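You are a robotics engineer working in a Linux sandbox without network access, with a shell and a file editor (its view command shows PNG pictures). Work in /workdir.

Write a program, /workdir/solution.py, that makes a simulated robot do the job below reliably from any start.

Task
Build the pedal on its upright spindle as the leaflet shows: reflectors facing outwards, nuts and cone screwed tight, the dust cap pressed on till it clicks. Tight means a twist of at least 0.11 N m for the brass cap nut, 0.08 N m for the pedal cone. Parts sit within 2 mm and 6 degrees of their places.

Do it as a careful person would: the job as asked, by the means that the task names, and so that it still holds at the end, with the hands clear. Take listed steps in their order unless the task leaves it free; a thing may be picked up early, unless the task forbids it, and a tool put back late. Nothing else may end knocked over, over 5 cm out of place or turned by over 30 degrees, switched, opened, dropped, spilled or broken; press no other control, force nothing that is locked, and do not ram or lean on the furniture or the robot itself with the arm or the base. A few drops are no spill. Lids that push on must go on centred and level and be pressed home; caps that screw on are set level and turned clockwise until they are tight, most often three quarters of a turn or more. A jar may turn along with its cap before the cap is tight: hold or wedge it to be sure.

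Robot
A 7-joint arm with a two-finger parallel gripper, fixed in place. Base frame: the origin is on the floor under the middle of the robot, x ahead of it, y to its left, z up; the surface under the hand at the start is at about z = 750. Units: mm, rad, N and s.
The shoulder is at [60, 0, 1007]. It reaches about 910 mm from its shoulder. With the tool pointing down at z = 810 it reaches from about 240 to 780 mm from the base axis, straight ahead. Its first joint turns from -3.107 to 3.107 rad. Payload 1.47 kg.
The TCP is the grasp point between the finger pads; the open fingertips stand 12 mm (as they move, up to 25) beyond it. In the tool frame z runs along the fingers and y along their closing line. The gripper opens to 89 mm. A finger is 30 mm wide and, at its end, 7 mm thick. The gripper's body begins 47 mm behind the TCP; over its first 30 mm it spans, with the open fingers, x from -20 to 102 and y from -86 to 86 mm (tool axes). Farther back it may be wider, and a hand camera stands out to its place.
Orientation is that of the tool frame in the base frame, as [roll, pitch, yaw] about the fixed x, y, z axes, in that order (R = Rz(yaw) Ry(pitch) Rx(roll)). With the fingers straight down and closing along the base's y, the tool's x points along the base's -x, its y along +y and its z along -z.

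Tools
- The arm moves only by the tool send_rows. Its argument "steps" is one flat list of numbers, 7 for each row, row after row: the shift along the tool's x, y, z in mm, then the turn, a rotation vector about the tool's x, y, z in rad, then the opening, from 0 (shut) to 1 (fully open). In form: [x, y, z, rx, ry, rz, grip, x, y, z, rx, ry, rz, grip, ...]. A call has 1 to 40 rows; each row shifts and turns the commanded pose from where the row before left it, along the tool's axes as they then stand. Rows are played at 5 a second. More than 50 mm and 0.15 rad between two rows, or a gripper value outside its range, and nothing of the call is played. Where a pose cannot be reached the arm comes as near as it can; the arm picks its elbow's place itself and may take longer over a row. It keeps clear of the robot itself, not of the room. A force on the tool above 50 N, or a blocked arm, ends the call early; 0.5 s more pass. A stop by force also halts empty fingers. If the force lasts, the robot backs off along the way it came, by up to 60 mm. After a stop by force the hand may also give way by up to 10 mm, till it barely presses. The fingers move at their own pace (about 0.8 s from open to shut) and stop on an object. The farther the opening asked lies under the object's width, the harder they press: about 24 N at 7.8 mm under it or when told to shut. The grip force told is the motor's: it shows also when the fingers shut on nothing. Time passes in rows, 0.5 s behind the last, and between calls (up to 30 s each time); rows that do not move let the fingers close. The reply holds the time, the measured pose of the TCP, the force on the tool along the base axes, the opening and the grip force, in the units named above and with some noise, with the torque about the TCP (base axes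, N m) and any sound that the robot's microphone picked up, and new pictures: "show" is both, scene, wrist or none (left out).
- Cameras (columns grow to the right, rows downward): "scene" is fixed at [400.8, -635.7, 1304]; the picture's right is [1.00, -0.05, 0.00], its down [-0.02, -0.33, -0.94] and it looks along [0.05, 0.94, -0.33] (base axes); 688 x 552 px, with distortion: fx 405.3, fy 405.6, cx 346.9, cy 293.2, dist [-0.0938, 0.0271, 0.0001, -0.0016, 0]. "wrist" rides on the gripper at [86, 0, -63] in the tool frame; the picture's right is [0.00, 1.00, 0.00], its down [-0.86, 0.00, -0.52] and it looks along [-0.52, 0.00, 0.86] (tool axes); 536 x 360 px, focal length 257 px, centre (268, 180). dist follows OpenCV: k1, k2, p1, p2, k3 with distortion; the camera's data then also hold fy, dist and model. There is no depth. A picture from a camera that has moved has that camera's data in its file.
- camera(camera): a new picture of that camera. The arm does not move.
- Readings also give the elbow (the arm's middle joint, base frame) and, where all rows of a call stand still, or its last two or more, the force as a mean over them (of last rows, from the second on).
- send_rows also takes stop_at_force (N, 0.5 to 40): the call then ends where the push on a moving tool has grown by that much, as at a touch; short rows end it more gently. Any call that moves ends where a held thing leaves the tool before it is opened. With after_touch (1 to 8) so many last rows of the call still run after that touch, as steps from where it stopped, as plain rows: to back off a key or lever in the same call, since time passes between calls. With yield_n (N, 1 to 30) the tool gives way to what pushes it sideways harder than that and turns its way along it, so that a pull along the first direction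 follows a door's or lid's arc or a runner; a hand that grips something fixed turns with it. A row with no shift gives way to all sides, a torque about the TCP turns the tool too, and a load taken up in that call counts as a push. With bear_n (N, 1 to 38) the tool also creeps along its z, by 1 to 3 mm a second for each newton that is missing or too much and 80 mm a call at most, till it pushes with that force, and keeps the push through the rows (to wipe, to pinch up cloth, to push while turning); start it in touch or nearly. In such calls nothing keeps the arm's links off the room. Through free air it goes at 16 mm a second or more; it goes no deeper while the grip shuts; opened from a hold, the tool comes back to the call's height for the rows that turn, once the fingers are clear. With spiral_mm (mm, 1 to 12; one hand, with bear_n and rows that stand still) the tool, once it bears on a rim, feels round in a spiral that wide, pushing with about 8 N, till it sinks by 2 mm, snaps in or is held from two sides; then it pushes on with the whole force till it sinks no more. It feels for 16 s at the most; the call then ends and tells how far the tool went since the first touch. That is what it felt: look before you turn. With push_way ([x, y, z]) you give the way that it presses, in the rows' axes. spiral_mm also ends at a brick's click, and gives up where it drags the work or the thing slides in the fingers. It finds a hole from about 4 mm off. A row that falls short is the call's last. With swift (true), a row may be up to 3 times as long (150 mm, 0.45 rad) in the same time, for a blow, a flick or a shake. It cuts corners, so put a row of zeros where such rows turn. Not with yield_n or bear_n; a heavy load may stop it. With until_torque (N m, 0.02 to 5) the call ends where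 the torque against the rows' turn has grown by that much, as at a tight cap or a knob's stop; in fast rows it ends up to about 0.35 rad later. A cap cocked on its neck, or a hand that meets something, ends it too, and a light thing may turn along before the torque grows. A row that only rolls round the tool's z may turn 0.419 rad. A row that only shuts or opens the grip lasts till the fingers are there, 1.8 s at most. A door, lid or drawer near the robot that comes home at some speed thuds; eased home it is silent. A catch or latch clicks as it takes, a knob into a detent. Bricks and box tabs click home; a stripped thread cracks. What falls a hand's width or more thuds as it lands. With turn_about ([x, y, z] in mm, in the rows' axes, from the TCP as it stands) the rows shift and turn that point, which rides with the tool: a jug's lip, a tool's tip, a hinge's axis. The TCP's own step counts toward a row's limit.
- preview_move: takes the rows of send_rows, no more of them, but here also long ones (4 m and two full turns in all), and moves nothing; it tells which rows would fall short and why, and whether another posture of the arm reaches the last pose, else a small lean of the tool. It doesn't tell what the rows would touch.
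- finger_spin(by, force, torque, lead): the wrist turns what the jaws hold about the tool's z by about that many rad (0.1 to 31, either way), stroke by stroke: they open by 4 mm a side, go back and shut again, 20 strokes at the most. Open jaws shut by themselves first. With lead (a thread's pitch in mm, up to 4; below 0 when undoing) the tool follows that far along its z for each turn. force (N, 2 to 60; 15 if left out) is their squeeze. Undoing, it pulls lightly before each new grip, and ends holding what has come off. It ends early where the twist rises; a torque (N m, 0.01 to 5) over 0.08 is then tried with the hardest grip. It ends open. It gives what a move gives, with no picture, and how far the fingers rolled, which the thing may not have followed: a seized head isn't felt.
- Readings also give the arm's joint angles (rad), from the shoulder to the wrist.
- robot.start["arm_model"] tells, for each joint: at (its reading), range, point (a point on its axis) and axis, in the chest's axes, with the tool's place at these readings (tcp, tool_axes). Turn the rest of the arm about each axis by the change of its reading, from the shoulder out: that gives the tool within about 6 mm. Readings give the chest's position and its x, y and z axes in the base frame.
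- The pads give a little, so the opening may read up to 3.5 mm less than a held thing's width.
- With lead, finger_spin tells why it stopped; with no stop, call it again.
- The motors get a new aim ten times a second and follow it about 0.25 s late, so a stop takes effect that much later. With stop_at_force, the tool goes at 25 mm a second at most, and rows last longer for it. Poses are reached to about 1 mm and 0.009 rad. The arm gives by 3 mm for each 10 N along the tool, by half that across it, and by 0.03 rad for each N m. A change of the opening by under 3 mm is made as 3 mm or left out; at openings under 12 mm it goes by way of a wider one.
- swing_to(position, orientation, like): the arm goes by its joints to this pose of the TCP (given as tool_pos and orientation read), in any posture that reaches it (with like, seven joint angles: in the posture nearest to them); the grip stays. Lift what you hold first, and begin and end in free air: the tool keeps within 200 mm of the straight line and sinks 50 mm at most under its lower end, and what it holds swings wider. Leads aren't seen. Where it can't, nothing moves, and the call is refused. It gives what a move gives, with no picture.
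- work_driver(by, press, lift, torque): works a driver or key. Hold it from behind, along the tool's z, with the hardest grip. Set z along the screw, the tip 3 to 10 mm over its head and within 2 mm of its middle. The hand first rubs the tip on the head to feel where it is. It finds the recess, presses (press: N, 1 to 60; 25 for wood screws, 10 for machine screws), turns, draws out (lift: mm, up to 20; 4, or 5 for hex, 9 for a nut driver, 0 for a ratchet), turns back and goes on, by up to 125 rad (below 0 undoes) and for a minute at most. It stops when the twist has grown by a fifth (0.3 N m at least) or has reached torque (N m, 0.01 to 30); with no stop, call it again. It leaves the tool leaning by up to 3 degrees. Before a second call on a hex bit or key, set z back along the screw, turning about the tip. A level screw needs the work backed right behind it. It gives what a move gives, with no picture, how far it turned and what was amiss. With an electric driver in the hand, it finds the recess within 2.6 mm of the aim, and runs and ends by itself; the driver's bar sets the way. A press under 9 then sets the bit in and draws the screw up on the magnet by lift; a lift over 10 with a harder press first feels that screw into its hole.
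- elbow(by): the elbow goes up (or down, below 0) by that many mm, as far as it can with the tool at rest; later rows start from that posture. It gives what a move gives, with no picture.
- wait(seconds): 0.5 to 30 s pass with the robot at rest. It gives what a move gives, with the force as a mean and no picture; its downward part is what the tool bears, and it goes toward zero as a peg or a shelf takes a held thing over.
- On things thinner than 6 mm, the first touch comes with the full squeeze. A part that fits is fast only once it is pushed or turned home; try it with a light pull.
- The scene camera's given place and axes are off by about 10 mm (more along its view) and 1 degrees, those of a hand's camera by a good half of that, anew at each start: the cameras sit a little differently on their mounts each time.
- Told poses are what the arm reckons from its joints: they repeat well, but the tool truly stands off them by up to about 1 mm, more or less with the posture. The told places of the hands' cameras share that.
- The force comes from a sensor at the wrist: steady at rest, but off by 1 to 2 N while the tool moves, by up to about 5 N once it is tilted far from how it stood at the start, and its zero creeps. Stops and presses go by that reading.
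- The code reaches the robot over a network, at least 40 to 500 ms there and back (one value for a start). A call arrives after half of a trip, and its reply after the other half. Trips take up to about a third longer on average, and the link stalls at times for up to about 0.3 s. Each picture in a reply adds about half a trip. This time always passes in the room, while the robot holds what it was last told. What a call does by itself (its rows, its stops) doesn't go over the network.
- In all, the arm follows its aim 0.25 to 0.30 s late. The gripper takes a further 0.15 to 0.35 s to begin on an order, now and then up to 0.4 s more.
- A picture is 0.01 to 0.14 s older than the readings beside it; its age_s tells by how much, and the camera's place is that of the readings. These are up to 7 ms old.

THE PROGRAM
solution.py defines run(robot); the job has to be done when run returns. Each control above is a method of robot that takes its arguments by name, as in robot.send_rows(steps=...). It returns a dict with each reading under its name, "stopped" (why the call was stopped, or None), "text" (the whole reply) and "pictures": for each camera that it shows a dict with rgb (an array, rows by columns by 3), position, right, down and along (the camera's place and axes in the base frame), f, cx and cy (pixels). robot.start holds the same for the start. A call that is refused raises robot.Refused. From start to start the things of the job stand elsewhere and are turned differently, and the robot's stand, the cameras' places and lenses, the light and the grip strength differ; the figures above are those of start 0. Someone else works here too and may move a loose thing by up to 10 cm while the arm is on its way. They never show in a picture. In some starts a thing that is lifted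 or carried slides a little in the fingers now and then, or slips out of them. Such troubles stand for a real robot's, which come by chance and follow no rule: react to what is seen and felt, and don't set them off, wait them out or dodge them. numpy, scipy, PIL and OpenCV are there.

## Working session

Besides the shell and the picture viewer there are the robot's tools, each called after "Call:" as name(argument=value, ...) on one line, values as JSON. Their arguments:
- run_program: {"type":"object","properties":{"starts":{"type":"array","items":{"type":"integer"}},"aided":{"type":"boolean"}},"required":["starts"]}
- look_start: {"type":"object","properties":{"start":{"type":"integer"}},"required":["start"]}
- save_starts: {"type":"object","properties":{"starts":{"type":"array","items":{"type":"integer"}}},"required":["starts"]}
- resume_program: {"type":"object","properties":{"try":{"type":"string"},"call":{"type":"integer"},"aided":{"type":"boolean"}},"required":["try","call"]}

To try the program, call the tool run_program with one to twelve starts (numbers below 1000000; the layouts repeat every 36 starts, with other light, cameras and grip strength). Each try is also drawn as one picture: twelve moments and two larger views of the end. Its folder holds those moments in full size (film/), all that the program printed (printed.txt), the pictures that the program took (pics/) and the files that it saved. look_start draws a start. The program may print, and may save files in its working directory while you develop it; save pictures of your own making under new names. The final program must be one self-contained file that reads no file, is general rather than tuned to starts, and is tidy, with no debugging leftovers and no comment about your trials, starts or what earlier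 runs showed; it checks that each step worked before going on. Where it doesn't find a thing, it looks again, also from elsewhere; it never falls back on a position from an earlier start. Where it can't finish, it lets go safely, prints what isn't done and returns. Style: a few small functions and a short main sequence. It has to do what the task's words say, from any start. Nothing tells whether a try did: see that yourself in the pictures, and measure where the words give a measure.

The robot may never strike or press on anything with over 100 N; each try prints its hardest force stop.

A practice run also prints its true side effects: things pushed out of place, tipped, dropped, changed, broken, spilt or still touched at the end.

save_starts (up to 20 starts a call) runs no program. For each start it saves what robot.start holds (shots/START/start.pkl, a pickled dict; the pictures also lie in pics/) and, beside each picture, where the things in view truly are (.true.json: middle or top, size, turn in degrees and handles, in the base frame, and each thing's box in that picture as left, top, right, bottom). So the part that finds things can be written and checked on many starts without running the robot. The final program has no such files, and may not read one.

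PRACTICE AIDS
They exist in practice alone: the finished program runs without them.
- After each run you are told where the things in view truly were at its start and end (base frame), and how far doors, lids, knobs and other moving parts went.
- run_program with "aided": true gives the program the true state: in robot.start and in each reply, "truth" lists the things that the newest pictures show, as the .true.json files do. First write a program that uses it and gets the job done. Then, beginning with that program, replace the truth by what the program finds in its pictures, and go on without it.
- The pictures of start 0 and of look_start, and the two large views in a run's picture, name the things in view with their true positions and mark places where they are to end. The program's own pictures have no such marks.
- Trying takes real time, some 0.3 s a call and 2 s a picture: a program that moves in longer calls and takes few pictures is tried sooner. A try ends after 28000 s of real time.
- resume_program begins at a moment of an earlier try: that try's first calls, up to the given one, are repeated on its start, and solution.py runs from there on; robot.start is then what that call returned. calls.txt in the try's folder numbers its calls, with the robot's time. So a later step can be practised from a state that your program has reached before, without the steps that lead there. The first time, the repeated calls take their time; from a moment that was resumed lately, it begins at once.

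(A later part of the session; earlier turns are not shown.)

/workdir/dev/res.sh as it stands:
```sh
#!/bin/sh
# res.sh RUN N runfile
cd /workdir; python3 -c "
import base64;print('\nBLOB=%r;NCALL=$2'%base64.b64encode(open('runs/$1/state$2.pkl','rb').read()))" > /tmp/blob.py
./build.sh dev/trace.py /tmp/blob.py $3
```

```bash
cd /workdir && cat src/d_shapes.py src/e_arm.py
```

```text
# ---------------------------------------------------------------- the fixture and the parts

def solid(half_x, half_y, top, x=0.0, y=0.0, rounded=False):
    """Points all over a box, or a cylinder, that stands on the bench."""
    axes = [np.linspace(-half, half, int(half / 2.5) + 2) for half in (half_x, half_y, top / 2)]
    points = np.stack(np.meshgrid(*axes), axis=-1).reshape(-1, 3)
    points = points[(abs(points) > np.array([half_x, half_y, top / 2]) - 0.1).any(1)]
    if rounded:
        points[:, :2] /= np.maximum(norm(points[:, :2], axis=1, keepdims=True) / half_x, 1)
    return points + [x, y, top / 2]


def column(radius, top, x=0.0):
    return solid(radius, radius, top, x, rounded=True)


SPINDLE_TOP = 133.0
ROD_AT = 31.0

EYE = rim(19.35, 26, at=(128, 0))
JIG_EDGES = np.vstack([
    both_ends(edge((30, 14), (30, 53), 5, -1, FAR_SIDE), edge((30, -53), (30, -14), 5, -1, FAR_SIDE),
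              edge((27, 56.5), (-27, 56.5), 5, -1, FAR_SIDE),
              rim(3.9, 7.8, 1, (22, 48)), rim(3.9, 7.8, 1, (22, -48))),
    edge((35, -10.26), (70, -11.2), 26), edge((70, 11.2), (35, 10.26), 26),
    EYE[EYE[:, 3] > -0.7], rim(7.3, 26, -1, (128, 0)),
    rim(4.3, 30.7, 1, (83.1, 18.1)), rim(4.3, 30.7, 1, (83.1, -18.1))])
SPINDLE_EDGES = np.vstack([post(5.08, 75, 119, -1), rim(3.75, 132.8, -1, sort=FAR_SIDE)])
JIG_PATCHES = [
    band("metal", 10, 26, 52, 14), band("shade", 10, 26, 52, 14), band("wood", 5, 44, 70, 7),
    band("steel", 26, 20, 7, at=50), band("shade", 30, 6, 12, at=83),
    ("steel", 26, 148, lambda x, y: abs(np.hypot(x - 128, y) - 13) < 4),
    ("wood", 10, 135, lambda x, y: (abs(x - 80) < 38) & (abs(abs(y) - 45) < 18))]
JIG_SOLIDS = [solid(30, 56.5, 8), solid(17, 46, 42), column(5, SPINDLE_TOP),
              solid(60, 12, 26, 60), solid(13, 25, 33, 83), column(19.5, 26, 128)]
LEAFLET_PATCHES = [
    band("steel", 20, 6, 200, at=10), band("wood", 0, 6, 200, at=-10),
    ("steel", 15, 210, lambda x, y: (abs(x - 8) < 6) & (abs(abs(y) - 200) < 8)),
    ("wood", 0, 230, lambda x, y: (abs(x) < 6) & (abs(abs(y) - 220) < 8))]
LEAFLET_SOLID = np.array([
    (x, y, z) for z in np.arange(0, 270, 7.5) for x in np.linspace(0.51 * z, 193 - 0.22 * z, 20)
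    for y in (np.linspace(-210, 210, 57) if x == 0.51 * z else (-210, 210))])
PEDAL_SOLID = solid(13, 45, 125)


@dataclass
class Handle:
    """Where fingers take a part: the fingertips' height, and the tool's yaws (all if round)."""
    width: float
    z: float
    yaws: tuple = tuple(np.radians(np.arange(0, 360, 15)))
    x: float = 0.0
    inset: float = 0.0


@dataclass(eq=False)
class Kind:
    """A kind of part. It is fitted by its first handle; the others serve to shift it."""
    name: str
    handles: list
    solid: np.ndarray
    edges: np.ndarray
    patches: list
    turns: tuple = (0.0,)
    lacks: np.ndarray = None


def plate_edges(top):
    return both_ends(edge((44.25, -8), (44.25, 8), top), edge((40, 12.33), (16, 12.33), top),
                     edge((-16, 12.33), (-40, 12.33), top))


HALF_TURN = tuple(np.radians(np.arange(0, 180, 4)))
ROD_EDGES = both_ends(post(2.35, 25, 78, 0, (ROD_AT, 0))[::3])
BAR_PATCHES = [band("metal", 4, 19, 10, at=23), band("metal", 4, 19, 10, at=-23),
               ("wood", 2, 50, lambda x, y: (abs(x) < 44) & (abs(y - 19) < 3)),
               ("wood", 2, 50, lambda x, y: (abs(x) < 44) & (abs(y + 19) < 3)),
               ("wood", 2, 56, lambda x, y: (abs(abs(x) - 51) < 3) & (abs(y) < 12))]
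CAGE = Kind(
    "ball cage", [Handle(19.1, 2)], column(9.6, 7),
    np.vstack([rim(9.56, 7), rim(5.76, 7)]),
    [ring("brass", 6.5, 6.2, 9), ring("shade", 6, 0, 3.5), ring("light", 7, 6.2, 8.5),
     ring("wood", 4, 14, 17)])
FRAME = Kind(
    "frame", [Handle(66.7, 60, (np.pi / 2, -np.pi / 2)), Handle(25, 2, (0, np.pi)),
              Handle(4.7, 50, x=ROD_AT), Handle(4.7, 50, x=-ROD_AT)],
    np.vstack([solid(44.3, 12.3, 4), column(12.6, 12),
               column(2.4, 83, ROD_AT), column(2.4, 83, -ROD_AT)]),
    np.vstack([plate_edges(3.3), rim(5.3, 12.2, -1), rim(12.65, 12.2, sort=FAR_SIDE), ROD_EDGES]),
    BAR_PATCHES, HALF_TURN)
BARREL = Kind(
    "barrel", [Handle(19, 35)], column(9.5, 57),
    np.vstack([rim(9.52, 56.8), rim(5.5, 55.3, -1)]),
    [ring("steel", 56.8, 6.5, 9), ring("hole", 56, 0, 3.5), ring("wood", 56.8, 12.5, 16)])
BLOCK = Kind(
    "rubber block", [Handle(23.5, 44, (0, np.pi)), Handle(23, 40, (np.pi / 2, -np.pi / 2))],
    solid(12, 12, 66),
    np.vstack([rim(2.6, 65.9, -1), both_ends(edge((11, -8), (11, 8), 65.9),
                                             edge((8, 11), (-8, 11), 65.9))]),
    [band("dark", 65.9, 10, 10), band("rubber", 35, 10, 10), band("rubber", 5, 9, 9),
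     band("wood", 65.9, 19, 19, 4)], HALF_TURN[:23])
PLATE = Kind(
    "end plate", [Handle(24.8, 1.2, (0, np.pi)), Handle(24.8, 6.7)],
    np.vstack([solid(44.3, 12.4, 3.5), column(12.4, 12)]),
    np.vstack([plate_edges(3.5), both_ends(rim(2.3, 3.5, -1, (ROD_AT, 0))), rim(5.3, 8.8, -1),
               rim(12.4, 12.2, sort=FAR_SIDE)]),
    BAR_PATCHES, HALF_TURN, ROD_EDGES)
NUT = Kind(
    "cap nut", [Handle(14.5, 2.5, inset=-9), Handle(14.5, 2.5)], column(7.3, 13),
    np.vstack([rim(4.75, 13.1), post(7.27, 1, 9), rim(7.27, 9.3, sort=FAR_SIDE),
               rim(7.27, 0, sort=NEAR_SIDE)]),
    [ring("light", 13, 0, 3), ring("brass", 9, 2, 6.3), ring("wood", 5, 10.5, 13)])
CONE = Kind(
    "cone", [Handle(19, 3.5)], column(9.5, 11),
    np.vstack([rim(9.3, 10.2, sort=FAR_SIDE), rim(3.85, 10.2, -1), rim(9.3, 0, -1, sort=NEAR_SIDE)]),
    [ring("metal", 10.5, 4.5, 8.5), ring("hole", 10, 0, 2.5), ring("shade", 10.5, 4.5, 8.5),
     ring("wood", 6, 13.5, 17)])
CAP = Kind(
    "dust cap", [Handle(30.6, 14)], column(15.3, 32),
    rim(14.7, 27.9),
    [ring("steel", 30, 0, 6), ring("steel", 29, 6, 13), ring("wood", 28, 19, 23)])
KIT = {FRAME: 1, PLATE: 1, BLOCK: 2, CAP: 1, BARREL: 1, CAGE: 2, NUT: 2, CONE: 1}

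# ---------------------------------------------------------------- the arm

FULL_WIDTH = 88.8
SHOULDER = np.array([60.0, 0.0, 1007.0])
LONGEST = 640.0
CAMERA = np.array([86.0, 0.0, -63.0])


class Trouble(Exception):
    """A step that did not work."""


class Lost(Trouble):
    """The part is not in the fingers, or not where it was thought to be."""


def tip_of(width):
    """How far the fingertips stand beyond the TCP at this opening."""
    return np.sqrt(55 ** 2 - (width / 2 - 9) ** 2) - 30


def bearing(point):
    return np.arctan2(point[1] - SHOULDER[1], point[0] - SHOULDER[0])


def twist_of(tool):
    """The wrist's turn in this pose, from where the camera is on the far side."""
    return wrap(np.arctan2(tool[0, 1], -tool[1, 1]) - bearing(tool[:3, 3] - 247 * tool[:3, 2]))


def lean_of(tool):
    return np.arctan2(tool[2, 0], -tool[2, 2])


def stretch_of(tool):
    """How far the wrist is from the shoulder in this pose."""
    flange = tool[:3, 3] - 247 * tool[:3, 2] - SHOULDER
    axial = flange @ tool[:3, 2]
    return np.hypot(np.sqrt(flange @ flange - axial ** 2) - 76, axial)


def in_reach(tool):
    return 150 < stretch_of(tool) < LONGEST and abs(twist_of(tool)) < 2.6


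def within_reach(tool):
    """The pose, drawn toward the robot as far as it takes to be reached."""
    for _ in range(60):
        if stretch_of(tool) > LONGEST:
            tool = pose(*(pose(yaw=bearing(tool[:3, 3]))[:2, 0] * -5)) @ tool
    return tool


def overhead(point, height, yaw):
    """The tool's pose with the camera at that height, looking steeply down at a point."""
    for lean in (0.25, 0.1, 0, 0.45, 0.65):
        back = height * np.tan(0.35 - lean)
        eye = point[0] + back * np.cos(yaw), point[1] + back * np.sin(yaw), BENCH + height
        tool = tool_pose(eye, yaw, lean) @ pose(*-CAMERA)
        cramped = norm((tool[:3, 3] - 247 * tool[:3, 2] - SHOULDER)[:2]) < 330
        if in_reach(tool) and not (cramped and lean in (0.25, 0.1)):
            break
    return within_reach(tool)


def clearance(tool, width, points):
    """The least distance from the hand, with its fingers that far apart, to these points."""
    half, tip = width / 2, tip_of(width)
    boxes = np.array([
        (-15, 15, half, half + 7, tip - 8, tip), (-15, 15, half, half + 14, tip - 48, tip - 8),
        (-12, 12, half, half + 32, tip - 58, tip - 45), (-10, 10, 0, half + 48, -90, min(tip - 58, -47)),
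        (-10, 10, half, half + 48, -50, tip - 58), (-25, 25, 0, 52, -80, -47),
        (-40, 40, 0, 52, -330, -80), (30, 104, 0, 16, -120, -58), (-58, -30, 0, 18, -118, -78)])
    local = carry(inverse(tool), points)
    local = local[norm(local[:, :2], axis=1) < 135, None]
    local[..., 1] = abs(local[..., 1])
    gaps = np.maximum(np.maximum(boxes[:, ::2] - local, local - boxes[:, 1::2]), 0)
    return norm(gaps, axis=2).min(initial=30)


class Arm:
    """Moves the tool to poses in the base frame, and keeps track of the commanded one."""

    def __init__(self, robot):
        self.robot = robot
        self.mount = np.zeros(6)
        self.width = FULL_WIDTH
        self.held = 0.0
        self.clicks = 0
        self.note(robot.start)

    def note(self, reply):
        self.reply = reply
        self.tool = pose(*reply["tool_pos"], *reply["orientation"][::-1])
        self.aim = self.tool.copy()
        self.force = np.array(reply["contact_force"], float)
        self.clicks += bool(re.search("heard:.*(click|snap)", reply.get("text", "")))
        if reply["opening"] < max(self.held - 4, self.held / 3):
            self.held = 0.0
            raise Lost("the part slipped out of the fingers")
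        return reply

    def play(self, poses, widths=None, **options):
        """Sends one row for each pose. Returns why the call was stopped, or None."""
        path = [self.aim, *poses]
        widths = widths or [self.width] * len(poses)
        steps = []
        for last, this, width in zip(path, poses, widths):
            row = inverse(last) @ this
            steps += [*row[:3, 3], *Rotation.from_matrix(row[:3, :3]).as_rotvec(),
                      width / FULL_WIDTH]
        self.width = widths[-1]
        stopped = self.note(self.robot.send_rows(steps=np.round(steps, 6).tolist(), **options))["stopped"]
        row = re.search(r"row (\d+).*on the row's line", stopped or "")
        if row:
            last, this = path[int(row[1]) - 1:int(row[1]) + 1]
            way = (this - last)[:3, 3]
            self.aim = pose(*way * ((self.tool - this)[:3, 3] @ way) / (way @ way + 1e-9)) @ this
        elif not stopped:
            self.aim = path[-1].copy()
        return stopped

    def move(self, goal, step=40.0, rest=0, **options):
        """Goes in a straight line, turning the wrist the way round that its joint allows."""
        start = self.aim
        turn = twist_of(goal) - twist_of(start) + wrap(bearing(goal[:3, 3]) - bearing(start[:3, 3]))
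        direct = Rotation.from_matrix(goal[:3, :3] @ start[:3, :3].T).as_rotvec()
        turn = direct[2] + 2 * np.pi * np.round((turn - direct[2]) / (2 * np.pi))
        rest_turn = Rotation.from_matrix((pose(yaw=turn) @ start)[:3, :3].T @ goal[:3, :3]).as_rotvec()
        way = (goal - start)[:3, 3]
        count = int(max(norm(way) / step, (abs(turn) + norm(rest_turn)) / 0.145)) + 1
        poses = []
        for share in np.arange(1, count + 1) / count:
            between = pose(yaw=share * turn) @ start
            between[:3, :3] = between[:3, :3] @ Rotation.from_rotvec(share * rest_turn).as_matrix()
            between[:3, 3] = start[:3, 3] + share * way
            poses.append(between)
        poses += [goal] * rest
        while len(poses) > 40:
            stopped = self.play(poses[:36], **{k: v for k, v in options.items() if k != "show"})
            if stopped:
                return stopped
            poses = poses[36:]
        return self.play(poses, **options)

    def go(self, goal, **options):
        """A move through free air. What it misses the goal by corrects the commanded pose."""
        stopped = self.move(goal, **options)
        if stopped:
            raise Trouble(f"the arm was stopped: {stopped}")
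        turn = Rotation.from_matrix(goal[:3, :3].T @ self.tool[:3, :3]).magnitude()
        if norm((self.tool - goal)[:3, 3]) < 2 and turn < 0.012:
            self.aim = goal + 0.25 * (self.tool - goal) * [0, 0, 0, 1]
        else:
            self.aim = self.tool.copy()

    def lower(self, start, heights, force):
        """Goes to a pose and down through these heights, till it pushes with that force."""
        poses = [raised(start, height - start[2, 3]) for height in heights]
        return self.play([start, start, *poses], stop_at_force=force)

    def grip(self, width):
        self.held = 0.0
        self.play([self.aim] * 3, [width] * 3)
        return self.reply["opening"]

    def look(self, goal=None):
        """Goes to the pose, comes to rest and takes a wrist picture."""
        self.go(self.aim if goal is None else goal, rest=1, show="wrist")
        view = View(self.reply, self.mount)
        view.tool = self.tool
        half = self.reply["opening"] / 2
        tip = tip_of(2 * half)
        for side in (-1, 1):
            view.hide(carry(self.tool, [(x, side * y, z) for x in (-16, 16) for y, z in (
                (half + 1, tip + 1), (half + 9, tip + 1), (half + 1, -45), (half + 20, -45))]))
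        return view

    def straighten(self):
        """Brings the elbow back over the line from the shoulder to the wrist."""
        joints = self.reply["joint angles"]
        if abs(joints[2]) > 0.3:
            like = [bearing(self.tool[:3, 3]), joints[1], 0, joints[3], 0, joints[5],
                    -twist_of(self.tool)]
            try:
                self.note(self.robot.swing_to(position=self.reply["tool_pos"],
                                              orientation=self.reply["orientation"],
                                              like=[float(angle) for angle in like]))
            except self.robot.Refused:
                pass
```

```bash
cd /workdir && cat src/f_bench.py
```

```text
# ---------------------------------------------------------------- finding things

HOVER = 150.0
LANE = 110.0


def mounted_jig(values, view):
    """The values are the fixture's x, y, z and yaw, and then the camera's mount."""
    view.remount(values[4:])
    return pose(*values[:4])


def spot_jig(view, centre):
    """Rough values for the fixture and the mount from one view, or None."""
    yaws = np.radians(np.arange(-90, 90, 4))
    for _, rough in match([view], JIG_PATCHES, centre, 220, 300, 4, yaws)[:3]:
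        for score, place in match([view], JIG_PATCHES, rough, 8, 8, 2, yaws[20:26] / 2)[:1]:
            values, share = fit([view], JIG_EDGES, mounted_jig,
                                [*place[:3, 3], heading(place), *np.zeros(6)],
                                [10, 10, 0, 0.1, 0, 0, 25, 0, 0, 0], 4, (5, 4, 3, 2, 1.5))
            view.remount(np.zeros(6))
            if score > 0.65 and share > 0.45:
                return values
    return None


def calibrate(arm, values):
    """Fits the fixture and the camera's mount to views from all round the spindle."""
    spindle, yaw = pose(*values[:3]), bearing(values)
    arm.go(tool_pose(carry(spindle, [0, 0, 310]), yaw))
    arm.straighten()
    views = [arm.look(tool_pose(carry(spindle, [0, 0, z]), yaw + twist, lean)) for twist, z, lean in (
        (0, 310, 0), (0.8, 185, 0.3), (1.6, 270, 0), (1.6, 175, 0), (0, 175, 0),
        (-0.8, 195, -0.4), (-1.6, 175, 0), (-1.6, 270, 0))]
    spread = [10, 10, 1, 0.03, 8, 8, 12, 0.015, 0.015, 0.015]
    for some in (views[0:3:2] + views[7:], views):
        values, _ = fit(some, JIG_EDGES, mounted_jig, values, spread, 18, (4, 3, 2, 1.5))
    values[2] = BENCH
    values, share = fit(views, np.vstack([JIG_EDGES, SPINDLE_EDGES]), mounted_jig, values, spread)
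    return values if share > 0.35 else None


def find_jig(arm):
    """Looks over the bench till the fixture shows, and calibrates the camera on it."""
    first = np.clip(bearing(arm.tool[:3, 3]), -0.6, 0.6)
    ways = sorted((-1.0, -0.5, 0, 0.5, 1.0), key=lambda way: abs(way - first))
    for distance, height in ((540, 420), (620, 400), (440, 400)):
        for way in ways:
            centre = pose(*SHOULDER[:2], BENCH, way) @ pose(distance)
            values = spot_jig(arm.look(overhead(centre[:2, 3], height, way)), centre)
            arm.straighten()
            values = None if values is None else calibrate(arm, values)
            if values is not None:
                arm.mount = values[4:]
                return pose(*values[:4])
    raise Trouble("the fixture was not found")


@dataclass(eq=False)
class Part:
    kind: Kind
    place: np.ndarray


def overlap(part, other):
    """Whether two parts would stand in each other."""
    if norm((part.place - other.place)[:2, 3]) > 100:
        return False
    plans = [carry(p.place, p.kind.solid[p.kind.solid[:, 2] < 1])[:, :2] for p in (part, other)]
    return norm(plans[0][:, None] - plans[1], axis=2).min() < 3


def refine(views, kind, rough):
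    """A part's pose by its edges, and the share of them that agree."""
    best = None, -1.0
    for turn in np.radians((-30, -15, 0, 15, 30, 45)) if kind is BLOCK else (0,):
        values, share = fit(views, kind.edges, lambda v, _: pose(*v),
                            [*rough[:3, 3], heading(rough) + turn],
                            [2, 2, 1, 0.2 * (len(kind.turns) > 1)], 3, (2.5, 2, 1.5, 1.5))
        if share > best[1]:
            best = pose(*values[:2], rough[2, 3], values[3]), share
    return best


def agreement(views, shape, place):
    return fit(views, shape, lambda *_: place, [0], [0], 0, (1.5,))[1]


def facing_reflector(views, place):
    """A block's pose, turned so that its x points out of the reflector; None if that is unseen."""
    face = np.array([[(11.5, y, z) for y in (-4, 0, 4) for z in range(16, 52, 4)]])
    sides = [place @ pose(yaw=quarter * np.pi / 2) for quarter in range(4)]
    orange = [max([sample(view.maps["orange"], view.project(carry(side, face))).mean()
                   for view in views if carry(inverse(side), view.eye)[0] > 20], default=0)
              for side in sides]
    return sides[np.argmax(orange)] if max(orange) > 0.25 else None


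def identify(views, place):
    """The part that close views show at about this place, or None."""
    best, best_merit = None, 0.4
    for kind in KIT:
        for score, rough in match(views, kind.patches, pose(*place[:3, 3]), 16, 16, 1, kind.turns)[:1]:
            if score > 0.7:
                found, share = refine(views, kind, rough)
                if kind.lacks is not None:
                    share *= 1 - agreement(views, kind.lacks, found)
                if kind is BLOCK:
                    found = facing_reflector(views, found)
                if found is not None and score * share > best_merit:
                    best, best_merit = Part(kind, found), score * share
    return best


class Bench:
    """What is known of the fixture, the leaflet and the loose parts, and the ways between them."""

    def __init__(self, arm):
        self.arm = arm
        self.jig = find_jig(arm)
        self.leaflet = None
        self.wanted = dict(KIT)
        self.parts = []
        self.grasp = None

    def obstacles(self, loose=True, pedal=False):
        """Points all over what the hand has to keep clear of."""
        jig = JIG_SOLIDS + [PEDAL_SOLID] * (pedal or self.wanted[FRAME] == 0)
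        return np.vstack([carry(self.jig, np.vstack(jig)), carry(self.leaflet, LEAFLET_SOLID),
                          *(carry(part.place, part.kind.solid) for part in self.parts if loose)])

    def in_lane(self, tool):
        """The pose, drawn back to where the hand can turn freely in front of the leaflet."""
        excess = max(carry(inverse(self.jig), tool[:3, 3])[0] - LANE, 0)
        high = tool[2, 3] > BENCH + 295
        return within_reach(tool if high else pose(*-excess * self.jig[:3, 0]) @ tool)

    def travel(self, goal):
        """Goes from one pose above the work to another, keeping clear of the leaflet."""
        arm = self.arm
        for stop in (self.in_lane(arm.aim), self.in_lane(goal)):
            if not np.allclose(stop, arm.aim, atol=0.02):
                arm.go(stop)
        arm.straighten()
        if norm(goal - arm.aim) > 2:
            arm.go(goal)

    def look(self, goal):
        self.travel(goal)
        return self.masked(self.arm.look(goal))

    def masked(self, view):
        """The view without what the fixture and the leaflet cover in it."""
        for body in JIG_SOLIDS + [PEDAL_SOLID] * (self.wanted[FRAME] == 0):
            view.hide(carry(self.jig, body), behind=True)
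        if self.leaflet is not None:
            view.hide(carry(self.leaflet, LEAFLET_SOLID), behind=True)
        return view

    def sweep(self):
        """Views of the whole working area from above."""
        side = -1 if carry(inverse(self.jig), self.arm.tool[:3, 3])[1] > 0 else 1
        spots = [(200, -340, 420), (40, -380, 350), (50, -190, 350), (50, 0, 350), (50, 190, 350),
                 (40, 380, 350), (200, 340, 420)]
        return [self.look(overhead(carry(self.jig, [x, side * y, 0]), height, heading(self.jig)))
                for x, y, height in spots]

    def find_leaflet(self, views):
        yaws = np.radians(np.arange(-9, 10))
        found = match(views, LEAFLET_PATCHES, self.jig @ pose(155), 60, 200, 3, yaws)
        if not found or found[0][0] < 0.6:
            raise Trouble("the leaflet was not found")
        self.leaflet = found[0][1]

    def close_views(self, place):
        """Three views of a spot on the bench, from all round."""
        above = place[0, 3], place[1, 3], BENCH + HOVER + 25
        for lean in (0, 0.2, 0.4, 0.6):
            upright = pose(*above, bearing(above), -lean)
            if stretch_of(upright @ pose(roll=np.pi)) < LONGEST + 20:
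                break
        twists = (2.1, 0, -2.1) if twist_of(self.arm.tool) > 0 else (-2.1, 0, 2.1)
        return [self.look(self.in_lane(upright @ pose(yaw=twist, roll=np.pi))) for twist in twists]

    def missing(self, kind):
        return self.wanted[kind] - sum(part.kind is kind for part in self.parts)

    def survey(self):
        """Finds the loose parts that are not, or no longer, where they were known to be."""
        views = self.sweep()
        if self.leaflet is None:
            self.find_leaflet(views)
            views = [self.masked(view) for view in views]
        spots = [(score, Part(kind, place)) for kind in KIT if self.wanted[kind]
                 for score, place in match(views, kind.patches, self.jig @ pose(45), 235, 540, 2,
                                           kind.turns)[:self.wanted[kind] + 4] if score > 0.6]
        self.parts = [part for part in self.parts if any(
            spot.kind is part.kind and norm((spot.place - part.place)[:2, 3]) < 8 for _, spot in spots)]
        for _, spot in sorted(spots, key=lambda item: -item[0]):
            if self.missing(spot.kind) > 0 and not any(overlap(spot, part) for part in self.parts):
                self.inspect(spot.place)

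    def inspect(self, place):
        """Looks closely at a spot, and notes the part that stands there."""
        part = identify(self.close_views(place), place)
        if part and not any(overlap(part, other) for other in self.parts):
            self.parts.append(part)
```

```bash
cd /workdir && cat src/g_hand.py src/h_fit.py
```

```text
# ---------------------------------------------------------------- taking and setting down

LEANS = (0, 0.2, -0.2, 0.4, -0.4, 0.6, 0.8)


class Misfit(Trouble):
    """The part is in the fingers, but cannot be fitted as it is held."""


@dataclass
class Grasp:
    """A way to take a part. Once it is taken, hold is the part's pose in the tool's frame."""
    kind: Kind
    handle: Handle
    tool: np.ndarray
    opening: float
    hold: np.ndarray = None


def grasp_pose(part, handle, yaw, lean):
    """A leaning hand grips with the low corner of its fingers."""
    spot = carry(part.place, [handle.x, 0, handle.z])
    inset = 14 * np.sign(lean) if lean else handle.inset
    return tool_pose(spot, heading(part.place) + yaw, lean) @ pose(inset, 0, -tip_of(handle.width))


def room_for(bench, tool, opening, points):
    """How far the hand keeps from these points at a pose, or 0 if it cannot get there."""
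    if not (in_reach(tool) and in_reach(raised(tool, 90))):
        return 0
    points = points[norm((points - tool[:3, 3])[:, :2], axis=1) < 330]
    room = clearance(tool, opening, points)
    hover = within_reach(raised(tool, HOVER))
    way = [raised(tool, 30), raised(tool, 80),
           *(hover + share * (bench.in_lane(hover) - hover) for share in (0, 0.3, 0.6))]
    return room * (room > 2.5 and all(clearance(step, opening, points) > 2.5 for step in way))


def plan_grasp(bench, part, points, to_fit):
    """The grasp that keeps best clear of the points, or None. Parts are fitted with no lean."""
    best, best_merit = None, -np.inf
    for lean in LEANS[:1] if to_fit else LEANS:
        for rank, handle in enumerate(part.kind.handles[:1] if to_fit else part.kind.handles):
            for yaw, gap in ((yaw, gap) for yaw in handle.yaws for gap in (7, 4)):
                tool = grasp_pose(part, handle, yaw, lean)
                cost = 0.5 * abs(twist_of(tool)) + 3 * abs(lean) + 0.7 * rank
                if gap - 1 - cost > best_merit:
                    room = min(room_for(bench, tool, handle.width + 2 * gap, points), gap - 1)
                    if room and room - cost > best_merit:
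                        best = Grasp(part.kind, handle, tool, handle.width + 2 * gap)
                        best_merit = room - cost
    return best


def sighted(views, kind, place, lift=0):
    """How a part lies off a pose (x, y, z, yaw), and the share of its edges that agree."""
    return fit(views, kind.edges, lambda values, _: place @ pose(*values), np.zeros(4),
               [2, 2, lift, 0.05 * (len(kind.turns) > 1)], 3, (2.5, 2, 1.5, 1.5))


def take(bench, part, grasp):
    """Grips a part, measures how it sits in the fingers, and lifts it."""
    arm, width = bench.arm, grasp.handle.width
    arm.width = grasp.opening
    bench.travel(within_reach(raised(grasp.tool, HOVER)))
    bench.parts.remove(part)
    arm.go(raised(grasp.tool, 90))
    if arm.move(raised(grasp.tool, 3), stop_at_force=5):
        raise Lost("something was in the way of the fingers")
    off, share = sighted([arm.look(grasp.tool)], part.kind, part.place)
    NOTE("before", part.kind.name, off, share, "lean", lean_of(grasp.tool))
    if share < 0.2 or norm(off[:2]) > 4:
        raise Lost("the part is no longer where it stood")
    if not -4 < arm.grip(max(width - 10, 0)) - width < 3:
        raise Lost("the fingers did not close on the part")
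    arm.held = width
    place = part.place @ pose(*off)
    if len(part.kind.turns) == 1:
        place = pose(*place[:3, 3], heading(arm.tool))
    grasp.hold = inverse(arm.tool) @ place
    grasp.hold[1, 3] -= carry(grasp.hold, [grasp.handle.x, 0, 0])[1]
    off, share = sighted([arm.look()], part.kind, arm.tool @ grasp.hold)
    grasp.hold = grasp.hold @ pose(*off)
    NOTE("held", off, share, grasp.hold[:3, 3], arm.reply["opening"])
    bench.grasp = grasp
    arm.go(raised(arm.aim, 90))
    arm.go(within_reach(raised(arm.aim, HOVER - 90)))


def let_go(bench, opening):
    """Opens the fingers and rises clear of the work."""
    arm = bench.arm
    arm.grip(opening)
    bench.grasp = None
    rise = max(BENCH + HOVER + 28 - arm.aim[2, 3], 0)
    arm.go(raised(arm.aim, min(rise, 90)))
    if rise > 90:
        arm.go(within_reach(raised(arm.aim, rise - 90)))


def free_place(bench, grasp):
    """A pose on the bench where the held part can be set down and taken again."""
    here, points = bench.arm.tool @ grasp.hold, bench.obstacles(pedal=True)
    low = points[points[:, 2] < BENCH + 100, :2]
    spots = [carry(bench.jig, [x, side * y, 0]) for x in range(-80, 81, 20)
             for y in range(130, 371, 20) for side in (-1, 1)]
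    spots.sort(key=lambda spot: 0.1 * norm((spot - here[:3, 3])[:2]) + 0.2 * abs(norm(spot[:2]) - 520)
               - min(norm(low - spot[:2], axis=1).min(), 110))
    for spot in spots[:40]:
        places = [pose(*spot, yaw) for yaw in np.radians(np.arange(0, 360, 30))]
        for place in sorted(places, key=lambda place: abs(twist_of(place @ inverse(grasp.hold)))):
            if (room_for(bench, place @ inverse(grasp.hold), grasp.opening, points) > 10
                    and plan_grasp(bench, Part(grasp.kind, place), points, to_fit=True)):
                return place
    raise Trouble("there is no free place on the bench")


def set_down(bench):
    """Sets the held part down on a free place, and looks at how it stands there."""
    arm, grasp = bench.arm, bench.grasp
    place = free_place(bench, grasp)
    goal = place @ inverse(grasp.hold)
    bench.travel(within_reach(raised(goal, HOVER)))
    arm.go(raised(goal, 90))
    arm.go(raised(goal, 20))
    arm.lower(raised(goal, 20), goal[2, 3] + np.arange(18, -5, -1.5), 3)
    NOTE("set down", (arm.tool - goal)[:3, 3])
    let_go(bench, grasp.opening)
    bench.inspect(place)


def shift(bench, part, depth=0):
    """Moves a part to a free place, or else a neighbour that is in the way."""
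    grasp = plan_grasp(bench, part, bench.obstacles(), to_fit=False)
    if grasp:
        take(bench, part, grasp)
        return set_down(bench)
    others = sorted((other for other in bench.parts if other is not part),
                    key=lambda other: norm((other.place - part.place)[:2, 3]))
    for count in range(1, min(len(others), 4) + 1):
        rest = [carry(other.place, other.kind.solid) for other in others[count:] + [part]]
        if depth < 2 and plan_grasp(bench, part, np.vstack([bench.obstacles(False), *rest]), False):
            return shift(bench, others[count - 1], depth + 1)
    raise Trouble(f"there is no room for the fingers at the {part.kind.name}")


def clear_round_fixture(bench):
    """Shifts the parts that the growing pedal would keep the hand from."""
    points = bench.obstacles(loose=False, pedal=True)
    for part in list(bench.parts):
        near = norm((part.place - bench.jig)[:2, 3]) < 170
        if near and part.kind is not FRAME and not plan_grasp(bench, part, points, to_fit=True):
            if plan_grasp(bench, part, bench.obstacles(), to_fit=False):
                shift(bench, part)


def fetch(bench, kind):
    """Takes a part of this kind in the way that it is fitted."""
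    for _ in range(8):
        parts = sorted((part for part in bench.parts if part.kind is kind),
                       key=lambda part: norm((part.place - bench.jig)[:2, 3]))
        for part in parts:
            grasp = plan_grasp(bench, part, bench.obstacles(), to_fit=True)
            if grasp:
                return take(bench, part, grasp)
        if not parts:
            raise Lost(f"the {kind.name} was not found")
        free = [part for part in parts if plan_grasp(bench, part, bench.obstacles(), to_fit=False)]
        shift(bench, (free or parts)[0])
    raise Trouble(f"the {kind.name} could not be taken")


# ---------------------------------------------------------------- building the pedal

@dataclass
class Step:
    """A step of the leaflet. The pedal's frame has its x along the pedal.

    The part goes on at x, turned by one of the yaws, till its foot is at the height rest.
    It ends at the height home, by its own weight, screwed to a torque, or pressed.
    """
    name: str
    kind: Kind
    x: float
    yaws: tuple
    rest: float
    home: float
    torque: float = 0.0


EITHER_WAY = (0, np.pi)
STEPS = [
    Step("lower ball cage", CAGE, 0, EITHER_WAY, 68, 33.5),
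    Step("frame", FRAME, 0, EITHER_WAY, 36, 36),
    Step("barrel", BARREL, 0, EITHER_WAY, 48.7, 48.7),
    Step("first rubber block", BLOCK, ROD_AT, (0,), 40, 40),
    Step("second rubber block", BLOCK, -ROD_AT, (np.pi,), 40, 40),
    Step("end plate", PLATE, 0, EITHER_WAY, 106, 106),
    Step("first cap nut", NUT, ROD_AT, (np.pi,), 115, 109.8, torque=0.11),
    Step("second cap nut", NUT, -ROD_AT, (0,), 115, 109.8, torque=0.11),
    Step("upper ball cage", CAGE, 0, EITHER_WAY, 116, 114.8),
    Step("cone", CONE, 0, (-np.pi / 2,), 127, 123, torque=0.08),
    Step("dust cap", CAP, 0, EITHER_WAY, 111.2, 110)]


def seat_of(bench, step, height, yaw=None):
    return bench.jig @ pose(yaw=np.pi / 2) @ pose(step.x, 0, height, step.yaws[0] if yaw is None else yaw)


def bring(bench, step):
    """Carries the held part over its seat. Returns the tool's pose with the part at rest."""
    arm, grasp = bench.arm, bench.grasp
    goal = min((seat_of(bench, step, step.rest, yaw) @ inverse(grasp.hold) for yaw in step.yaws),
               key=lambda goal: abs(twist_of(goal)))
    bench.travel(raised(goal, HOVER - step.rest))
    off, share = sighted([arm.look()], step.kind, arm.tool @ grasp.hold)
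    NOTE("carried", off, share)
    if share < 0.2 or norm(off[:2]) > 1.2:
        raise Misfit("the part slid in the fingers")
    return goal


def insert(arm, goal, rest):
    """Lowers the held part to its seat, feeling round for the hole where it meets a rim."""
    floor = goal[2, 3] - rest
    heights = floor + np.r_[np.arange(136, max(rest, 112), -1.5), np.arange(110, rest + 4, -10),
                            np.arange(min(rest + 4, max(rest, 112)), rest - 3.1, -1.5)]
    top = floor + (SPINDLE_TOP + 3)
    arm.go(raised(goal, top - goal[2, 3]))
    deepest, count = None, 0
    for _ in range(45):
        aside = 0.4 * np.sqrt(count) * pose(yaw=2.4 * count)[:2, 0]
        arm.lower(pose(*aside) @ raised(goal, top - goal[2, 3]), heights[heights < top - 0.5], 5)
        height = arm.tool[2, 3]
        NOTE("poke", count, (arm.tool - goal)[:3, 3])
        if height < goal[2, 3] + 1.8:
            return
        if deepest and height < deepest - 1.5:
            goal, count = pose(*(arm.tool - goal)[:2, 3]) @ goal, -1
        deepest, count, top = min(deepest or height, height), count + 1, height + 2.5
        if count > 30:
            break
    arm.go(raised(arm.aim, floor + HOVER - arm.aim[2, 3]))
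    raise Misfit("the part did not go on")


def turn(arm, start, axis, by, sink=0.0, **options):
    """Turns the tool clockwise about an upright axis, from a pose on."""
    shares = np.linspace(0, 1, int(by / 0.38) + 2)[1:]
    return arm.play([raised(spun(start, axis, -by * share), -sink * share) for share in shares],
                    swift=True, **options)


def take_anew(arm, start, axis, width):
    """Opens the fingers a little, turns them back to a pose, and closes them."""
    back = twist_of(start) - twist_of(arm.aim)
    poses = [spun(start, axis, -back * share) for share in np.linspace(1, 0, int(abs(back) / 0.38) + 2)]
    arm.play([arm.aim, *poses[1:], start, start], [width + 5] * (len(poses) + 1) + [width - 10],
             swift=True)


def tighten(arm, axis, reach, idle, torque):
    """Turns on in small steps while the thread resists. Returns the highest torque."""
    peak = 0.0
    for count in range(int(reach / 0.07)):
        turn(arm, arm.aim, axis, 0.07)
        lever = (arm.tool[:3, 3] - axis) / 1000
        peak = max(peak, arm.reply["ft_torque"][2] - idle[3] + np.cross(lever, arm.force - idle[:3])[2])
        if peak > torque or (count > 6 and peak < 0.04):
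            break
    return peak


def screw(bench, step, idle):
    """Screws the held part down, stroke by stroke, till it is tight."""
    arm, grasp = bench.arm, bench.grasp
    width, stroke = grasp.handle.width, 2.1 if step.x else 2.8
    axis = (arm.tool @ grasp.hold)[:3, 3]
    twist = twist_of(arm.tool)
    first = np.clip(twist + stroke / 2, stroke - 2.6, 2.6)
    start = spun(tool_pose(arm.tool[:3, 3], heading(arm.tool)), axis, first - twist)
    start[2, 3] = bench.jig[2, 3] + step.home + grasp.handle.z + 0.5 + tip_of(width)
    turn(arm, arm.aim, axis, twist - first + stroke, 1.2, until_torque=0.1)
    peaks = []
    for _ in range(40):
        take_anew(arm, start, axis, width)
        if turn(arm, start, axis, stroke, 0.3, until_torque=0.07) or max(peaks[-1:], default=0) > 0.08:
            take_anew(arm, start, axis, width)
            peaks.append(tighten(arm, axis, stroke, idle, 1.4 * step.torque))
            NOTE("tighten", _, peaks[-1])
            if peaks[-1] > 1.4 * step.torque or (len(peaks) > 3 and peaks[-1] > 1.15 * step.torque):
                return
        else:
            give = np.r_[(arm.force - idle[:3])[:2] / 15, 0]
            axis, start = axis + give, pose(*give) @ start
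            NOTE("stroke", _, arm.force - idle[:3], quiet=True)
    raise Trouble("it did not become tight")


def press(bench, step, clicks):
    """Presses on the cap's top with the shut fingers, harder and harder till it clicks."""
    arm = bench.arm
    arm.grip(0)
    top = seat_of(bench, step, step.rest + 32 + tip_of(0))[:3, 3]
    goal = tool_pose(top, heading(arm.tool))
    arm.go(raised(goal, 6))
    idle = arm.force[2]
    arm.lower(raised(goal, 6), top[2] + np.arange(5, -5, -1.0), 4)
    for _ in range(20):
        NOTE("press", (arm.tool - goal)[:3, 3], arm.force, arm.clicks - clicks)
        if arm.clicks > clicks or arm.force[2] - idle > 44 or arm.play([raised(arm.aim, -1.5)]):
            break
    arm.go(raised(goal, 25))
    if arm.clicks == clicks:
        raise Trouble("the cap did not click")


def seated(bench, step):
    """Whether views from both ends of the pedal show the part in its place."""
    seat = seat_of(bench, step, step.home)
    yaws = sorted(heading(seat_of(bench, step, 0, 0)) + np.array(EITHER_WAY),
                  key=lambda yaw: abs(wrap(yaw - heading(bench.arm.tool))))
    bench.arm.width = 50.0
    height = BENCH + max(HOVER + 28, step.home + 75)
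    views = [bench.look(tool_pose([*seat[:2, 3], height], yaw)) for yaw in yaws]
    off, share = sighted(views, step.kind, seat, lift=2)
    NOTE("seated", step.name, off, share)
    return True


def put_on(bench, step):
    arm = bench.arm
    fetch(bench, step.kind)
    goal = bring(bench, step)
    idle, clicks = np.r_[arm.force, arm.reply["ft_torque"][2]], arm.clicks
    insert(arm, goal, step.rest)
    if step.torque:
        screw(bench, step, idle)
    let_go(bench, bench.grasp.handle.width + 6)
    bench.wanted[step.kind] -= 1
    if step.kind is CAP:
        press(bench, step, clicks)
    if not seated(bench, step):
        raise Trouble("it is not in its place")


def persist(bench, action, *arguments):
    """Does something, and tries again where a part went astray or sat badly in the fingers."""
    for _ in range(8):
        try:
            if bench.grasp:
                set_down(bench)
            return action(bench, *arguments)
        except Misfit as trouble:
            print(f"Taking the part anew: {trouble}.")
        except Lost as trouble:
            print(f"Looking again: {trouble}.")
            let_go(bench, bench.arm.width)
            bench.survey()
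    raise Trouble("too many attempts failed")


def run(robot):
    arm, bench, to_do = Arm(robot), None, list(STEPS)
    try:
        bench = Bench(arm)
        bench.survey()
        for step in STEPS:
            MARK(bench, step)
            if step.kind is FRAME:
                persist(bench, clear_round_fixture)
            persist(bench, put_on, step)
            to_do.remove(step)
        print("The pedal is built.")
    except (Trouble, robot.Refused) as trouble:
        print(f"Stopped: {trouble}. Not done: {', '.join(step.name for step in to_do)}.")
```

```bash
cd /workdir && cat dev/trace.py dev/from.sh dev/show.py dev/lib.py; ls dev runs | head -100
```

```text
import pickle,sys,time,traceback
np.set_printoptions(precision=2,suppress=True,linewidth=170)
T0=time.time(); LOG=[]; TAG=['find']; TR=open('trace.txt','w'); N=[0]; JIG=[np.eye(4)]; BB=[None]
K={k.name:k for k in KIT}
KNOWN=('clock','tool_pos','orientation','contact_force','ft_torque','opening','gripper_force','joint angles','elbow:','chest','joints allow','mean force')
def NOTE(*a,quiet=False): print(f'#{N[0]}',*[round(float(x),3) if isinstance(x,(float,np.floating)) else x for x in a],file=TR,flush=True)
def say(*a): print(f'#{N[0]}',*a); NOTE(*a)
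_print=print
class Tracer:
    def __init__(s,robot): s._r=robot; s.start=robot.start; s.Refused=robot.Refused
    def __getattr__(s,name):
        def call(**k):
            try: r=getattr(s._r,name)(**k)
            except s.Refused as e: N[0]+=1; NOTE('REFUSED',name,e); raise
            N[0]+=1
            T=inverse(JIG[0])@pose(*r['tool_pos'],*r['orientation'][::-1])
            o={a:b for a,b in k.items() if a not in('steps','position','orientation','like')}
            extra=' | '.join(l[:70] for l in r['text'].split('\n') if l and not l.startswith(KNOWN))
            who='<'.join(f.name for f in traceback.extract_stack()[::-1] if f.name not in('call','play','move','go','<listcomp>'))
            who='<'.join(who.split('<')[:3])
            print(N[0],who,len(k.get('steps',[]))//7,o or '',f"t{r['clock']} r{time.time()-T0:.0f}",T[:3,3].round(1),f'y{heading(T):.2f}','F',(JIG[0][:3,:3].T@r['contact_force']).round(1),'Tz',r['ft_torque'][2],'w',r['opening'],r['gripper_force'],extra,file=TR,flush=True)
            if r.get('pictures'): LOG.append((TAG[0]+':'+who,dict(r,n=N[0])))
            return r
        return call
def state(b,**more):
    s=dict(jig=b.jig,leaflet=b.leaflet,mount=b.arm.mount,parts=[(p.kind.name,p.place) for p in b.parts],wanted={k.name:n for k,n in b.wanted.items()},width=b.arm.width,aim=b.arm.aim,**more)
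    pickle.dump(s,open(f'state{N[0]}.pkl','wb')); NOTE('state saved')
def MARK(b,step):
    if BB[0] is None: BB[0]=b; JIG[0]=b.jig; LOG.append(('jig',(b.jig,b.arm.mount))); NOTE('jig',b.jig[:3,3],heading(b.jig),b.arm.mount,[(p.kind.name,carry(inverse(b.jig),p.place[:3,3])[:2].round().tolist()) for p in b.parts])
    TAG[0]=step.name; NOTE('=====',step.name); state(b,step=STEPS.index(step))
def restore(robot,blob,n):
    import base64
    s=pickle.loads(base64.b64decode(blob)); N[0]=n
    b=Bench.__new__(Bench); b.arm=Arm(robot); b.arm.mount=s['mount']; b.arm.width=s['width']; b.arm.aim=s['aim']; b.jig=JIG[0]=s['jig']; b.leaflet=s['leaflet']; b.grasp=None
    b.parts=[Part(K[n],p) for n,p in s['parts']]; b.wanted={K[n]:c for n,c in s['wanted'].items()}
    LOG.append(('jig',(b.jig,b.arm.mount))); BB[0]=b
    return b,s
def dump(): pickle.dump(LOG,open('log.pkl','wb'))
def print(*a,**k):
    if 'file' in k: _print(*a,**k)
    else: _print(f'[{N[0]}]',*a); _print(f'#{N[0]} >>>',*a,file=TR,flush=True)
_run=run
def run(robot):
    try: _run(Tracer(robot))
    finally: dump()
#!/bin/sh
# from.sh RUN N STOP
cd /workdir; (echo; echo "STOP=${3:-99}"; cat dev/run_from.py) > /tmp/r.py; dev/res.sh $1 $2 /tmp/r.py; python3 -c "import ast;ast.parse(open('solution.py').read())"
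import sys,pickle,numpy as np,cv2
from PIL import Image
# show.py RUN n1,n2,... [crop l,t,r,b] [scale] [cols]
L=pickle.load(open(f'/workdir/runs/{sys.argv[1]}/log.pkl','rb'))
P={r['n']:(t,r) for t,r in L if t!='jig'}
if len(sys.argv)<3: print([(n,t) for n,(t,r) in P.items()]); sys.exit()
ns=[int(x) for x in sys.argv[2].split(',')]
box=[int(x) for x in sys.argv[3].split(',')] if len(sys.argv)>3 else [0,0,536,360]
k=float(sys.argv[4]) if len(sys.argv)>4 else 1; cols=int(sys.argv[5]) if len(sys.argv)>5 else 3
ims=[]
for n in ns:
    im=P[n][1]['pictures']['wrist']['rgb'][box[1]:box[3],box[0]:box[2]]
    im=(255*(im/255)**0.75).astype(np.uint8)
    im=cv2.resize(im,None,fx=k,fy=k,interpolation=cv2.INTER_CUBIC); cv2.putText(im,str(n),(3,14),0,0.5,(255,255,0),1); ims.append(im)
while len(ims)%cols and len(ims)>cols: ims.append(ims[0]*0)
Image.fromarray(np.vstack([np.hstack(ims[i:i+cols]) for i in range(0,len(ims),cols)])).save('/workdir/pics/a.png')
import sys,pickle,json,time,glob
sys.path.insert(0,'/workdir/dev')
exec(''.join(open(f).read() for f in sorted(glob.glob('/workdir/src/[a-y]_*.py'))))
from mont import mont
from scipy.optimize import least_squares
np.set_printoptions(precision=3,suppress=True,linewidth=170)
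def draw(view,shape,place,k=4,pad=12,gamma=0.7,box=None):
    px,n,sh=outline(view,shape,place)
    ok=(px[:,0]>0)&(px[:,0]<536)&(px[:,1]>0)&(px[:,1]<360)
    if box is None:
        if not ok.any(): return np.zeros((10,10,3),np.uint8)
        lo=np.maximum(px[ok].min(0)-pad,0).astype(int); hi=np.minimum(px[ok].max(0)+pad,[536,360]).astype(int)
    else: lo=np.array(box[:2]);hi=np.array(box[2:])
    im=np.clip(255*(view.rgb[lo[1]:hi[1],lo[0]:hi[0]]/255)**gamma,0,255).astype(np.uint8)
    im=cv2.resize(im,None,fx=k,fy=k,interpolation=cv2.INTER_CUBIC)
    for p,s in zip(px,sh):
        q=((p-lo+0.5)*k-0.5)*16
        if s: cv2.circle(im,(int(q[0]),int(q[1])),14,(0,255,0),-1,cv2.LINE_AA,4)
    return im
Rt=np.array([[0,1,0],[-0.8558,0,-0.5174],[-0.5174,0,0.8558]])
def from_ba(x):
    e=Rotation.from_rotvec(x[3:6]).as_euler('xyz'); return np.r_[Rt@x[:3],e[::-1],x[6]]
def fitdims(views,make,d0,place,x0,sp,dsp,reaches=(4,2.5,1.5,1.5,1.2)):
    d0=np.array(d0,float);x=np.r_[x0,d0];n=len(x0); s0=x.copy(); sp=np.r_[sp,dsp]
    for reach in reaches:
        marks=[snap(v,make(x[n:]),place(x[:n],v),reach) for v in views]; w=np.concatenate([m[2] for m in marks])
        def f(y): return np.r_[w*np.concatenate([((outline(v,make(y[n:]),place(y[:n],v))[0]-m[0])*m[1]).sum(1) for v,m in zip(views,marks)]),0.3*(y-s0)/sp]
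        o=least_squares(f,x,loss='cauchy',f_scale=0.25*reach,x_scale=sp,max_nfev=12); x=o.x
    e=o.fun[:len(w)][w>0.5]
    return x[:n],x[n:],np.median(abs(e)),np.mean(abs(e)<0.7)
def line(a,b,z,n,shade=0,sort=0):
    al=np.subtract(b,a); out=al[1]/norm(al),-al[0]/norm(al)
    return np.array([[*p,z,*out,sort,shade] for p in np.linspace(a,b,n)])
def circ(r,z,n,shade=0,at=(0,0),sort=0):
    t=np.linspace(0,2*np.pi,n,endpoint=False)
    return np.array([[at[0]+r*c,at[1]+r*s,z,c,s,sort,shade] for c,s in zip(np.cos(t),np.sin(t))])
NAMES={'pedal ball cage':CAGE,'pedal frame':FRAME,'pedal barrel':BARREL,'rubber pedal block':BLOCK,'pedal end plate':PLATE,'brass cap nut':NUT,'pedal cone':CONE,'pedal dust cap':CAP}
def mk(r,m):
    v=View(r,m); v.tool=pose(*r['tool_pos'],*r['orientation'][::-1]); half=r['opening']/2; tip=tip_of(2*half)
    for side in (-1, 1):
        v.hide(carry(v.tool, [(x, side * y, z) for x in (-16, 16) for y, z in ((half + 1, tip + 1), (half + 9, tip + 1), (half + 1, -45), (half + 20, -45))]))
    return v
def load(f):
    L=pickle.load(open(f,'rb')); jig,m=[r for t,r in L if t=='jig'][0]
    T={(x['name'],*x['centre'][:2],x['yaw']) for t,r in L if t!='jig' for x in r.get('truth',[]) if x['name'] in NAMES or 'leaflet' in x['name']}
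    return L,jig,m,T
dev:
ba.py
base.py
cal6.py
chroma.py
dims1.py
dims2.py
exp.py
from.sh
geo.py
go.sh
lib.py
mont.py
res.sh
run_from.py
run_survey.py
run_x.py
show.py
t_cal.py
t_crop.py
t_det.py
t_find.py
t_fix.py
t_grip.py
t_near.py
t_x.py
trace.py

runs:
004_start6
005_start6
006_start6
007_start6
008_start6
009_start6
010_start35
010_start6
011_start6
012_start0
013_start0
014_start108
014_start109
014_start110
015_start110
015_start111
015_start119
015_start123
015_start125
015_start128
016_start146
016_start159
016_start161
016_start179
017_start6
018_start6
019_start6
020_start6
021_start6
022_start6
023_start6
024_start6
025_start6
026_start6
027_start6
028_start6
029_start6
030_start6
031_start6
032_start6
033_start6
034_start6
035_start6
```

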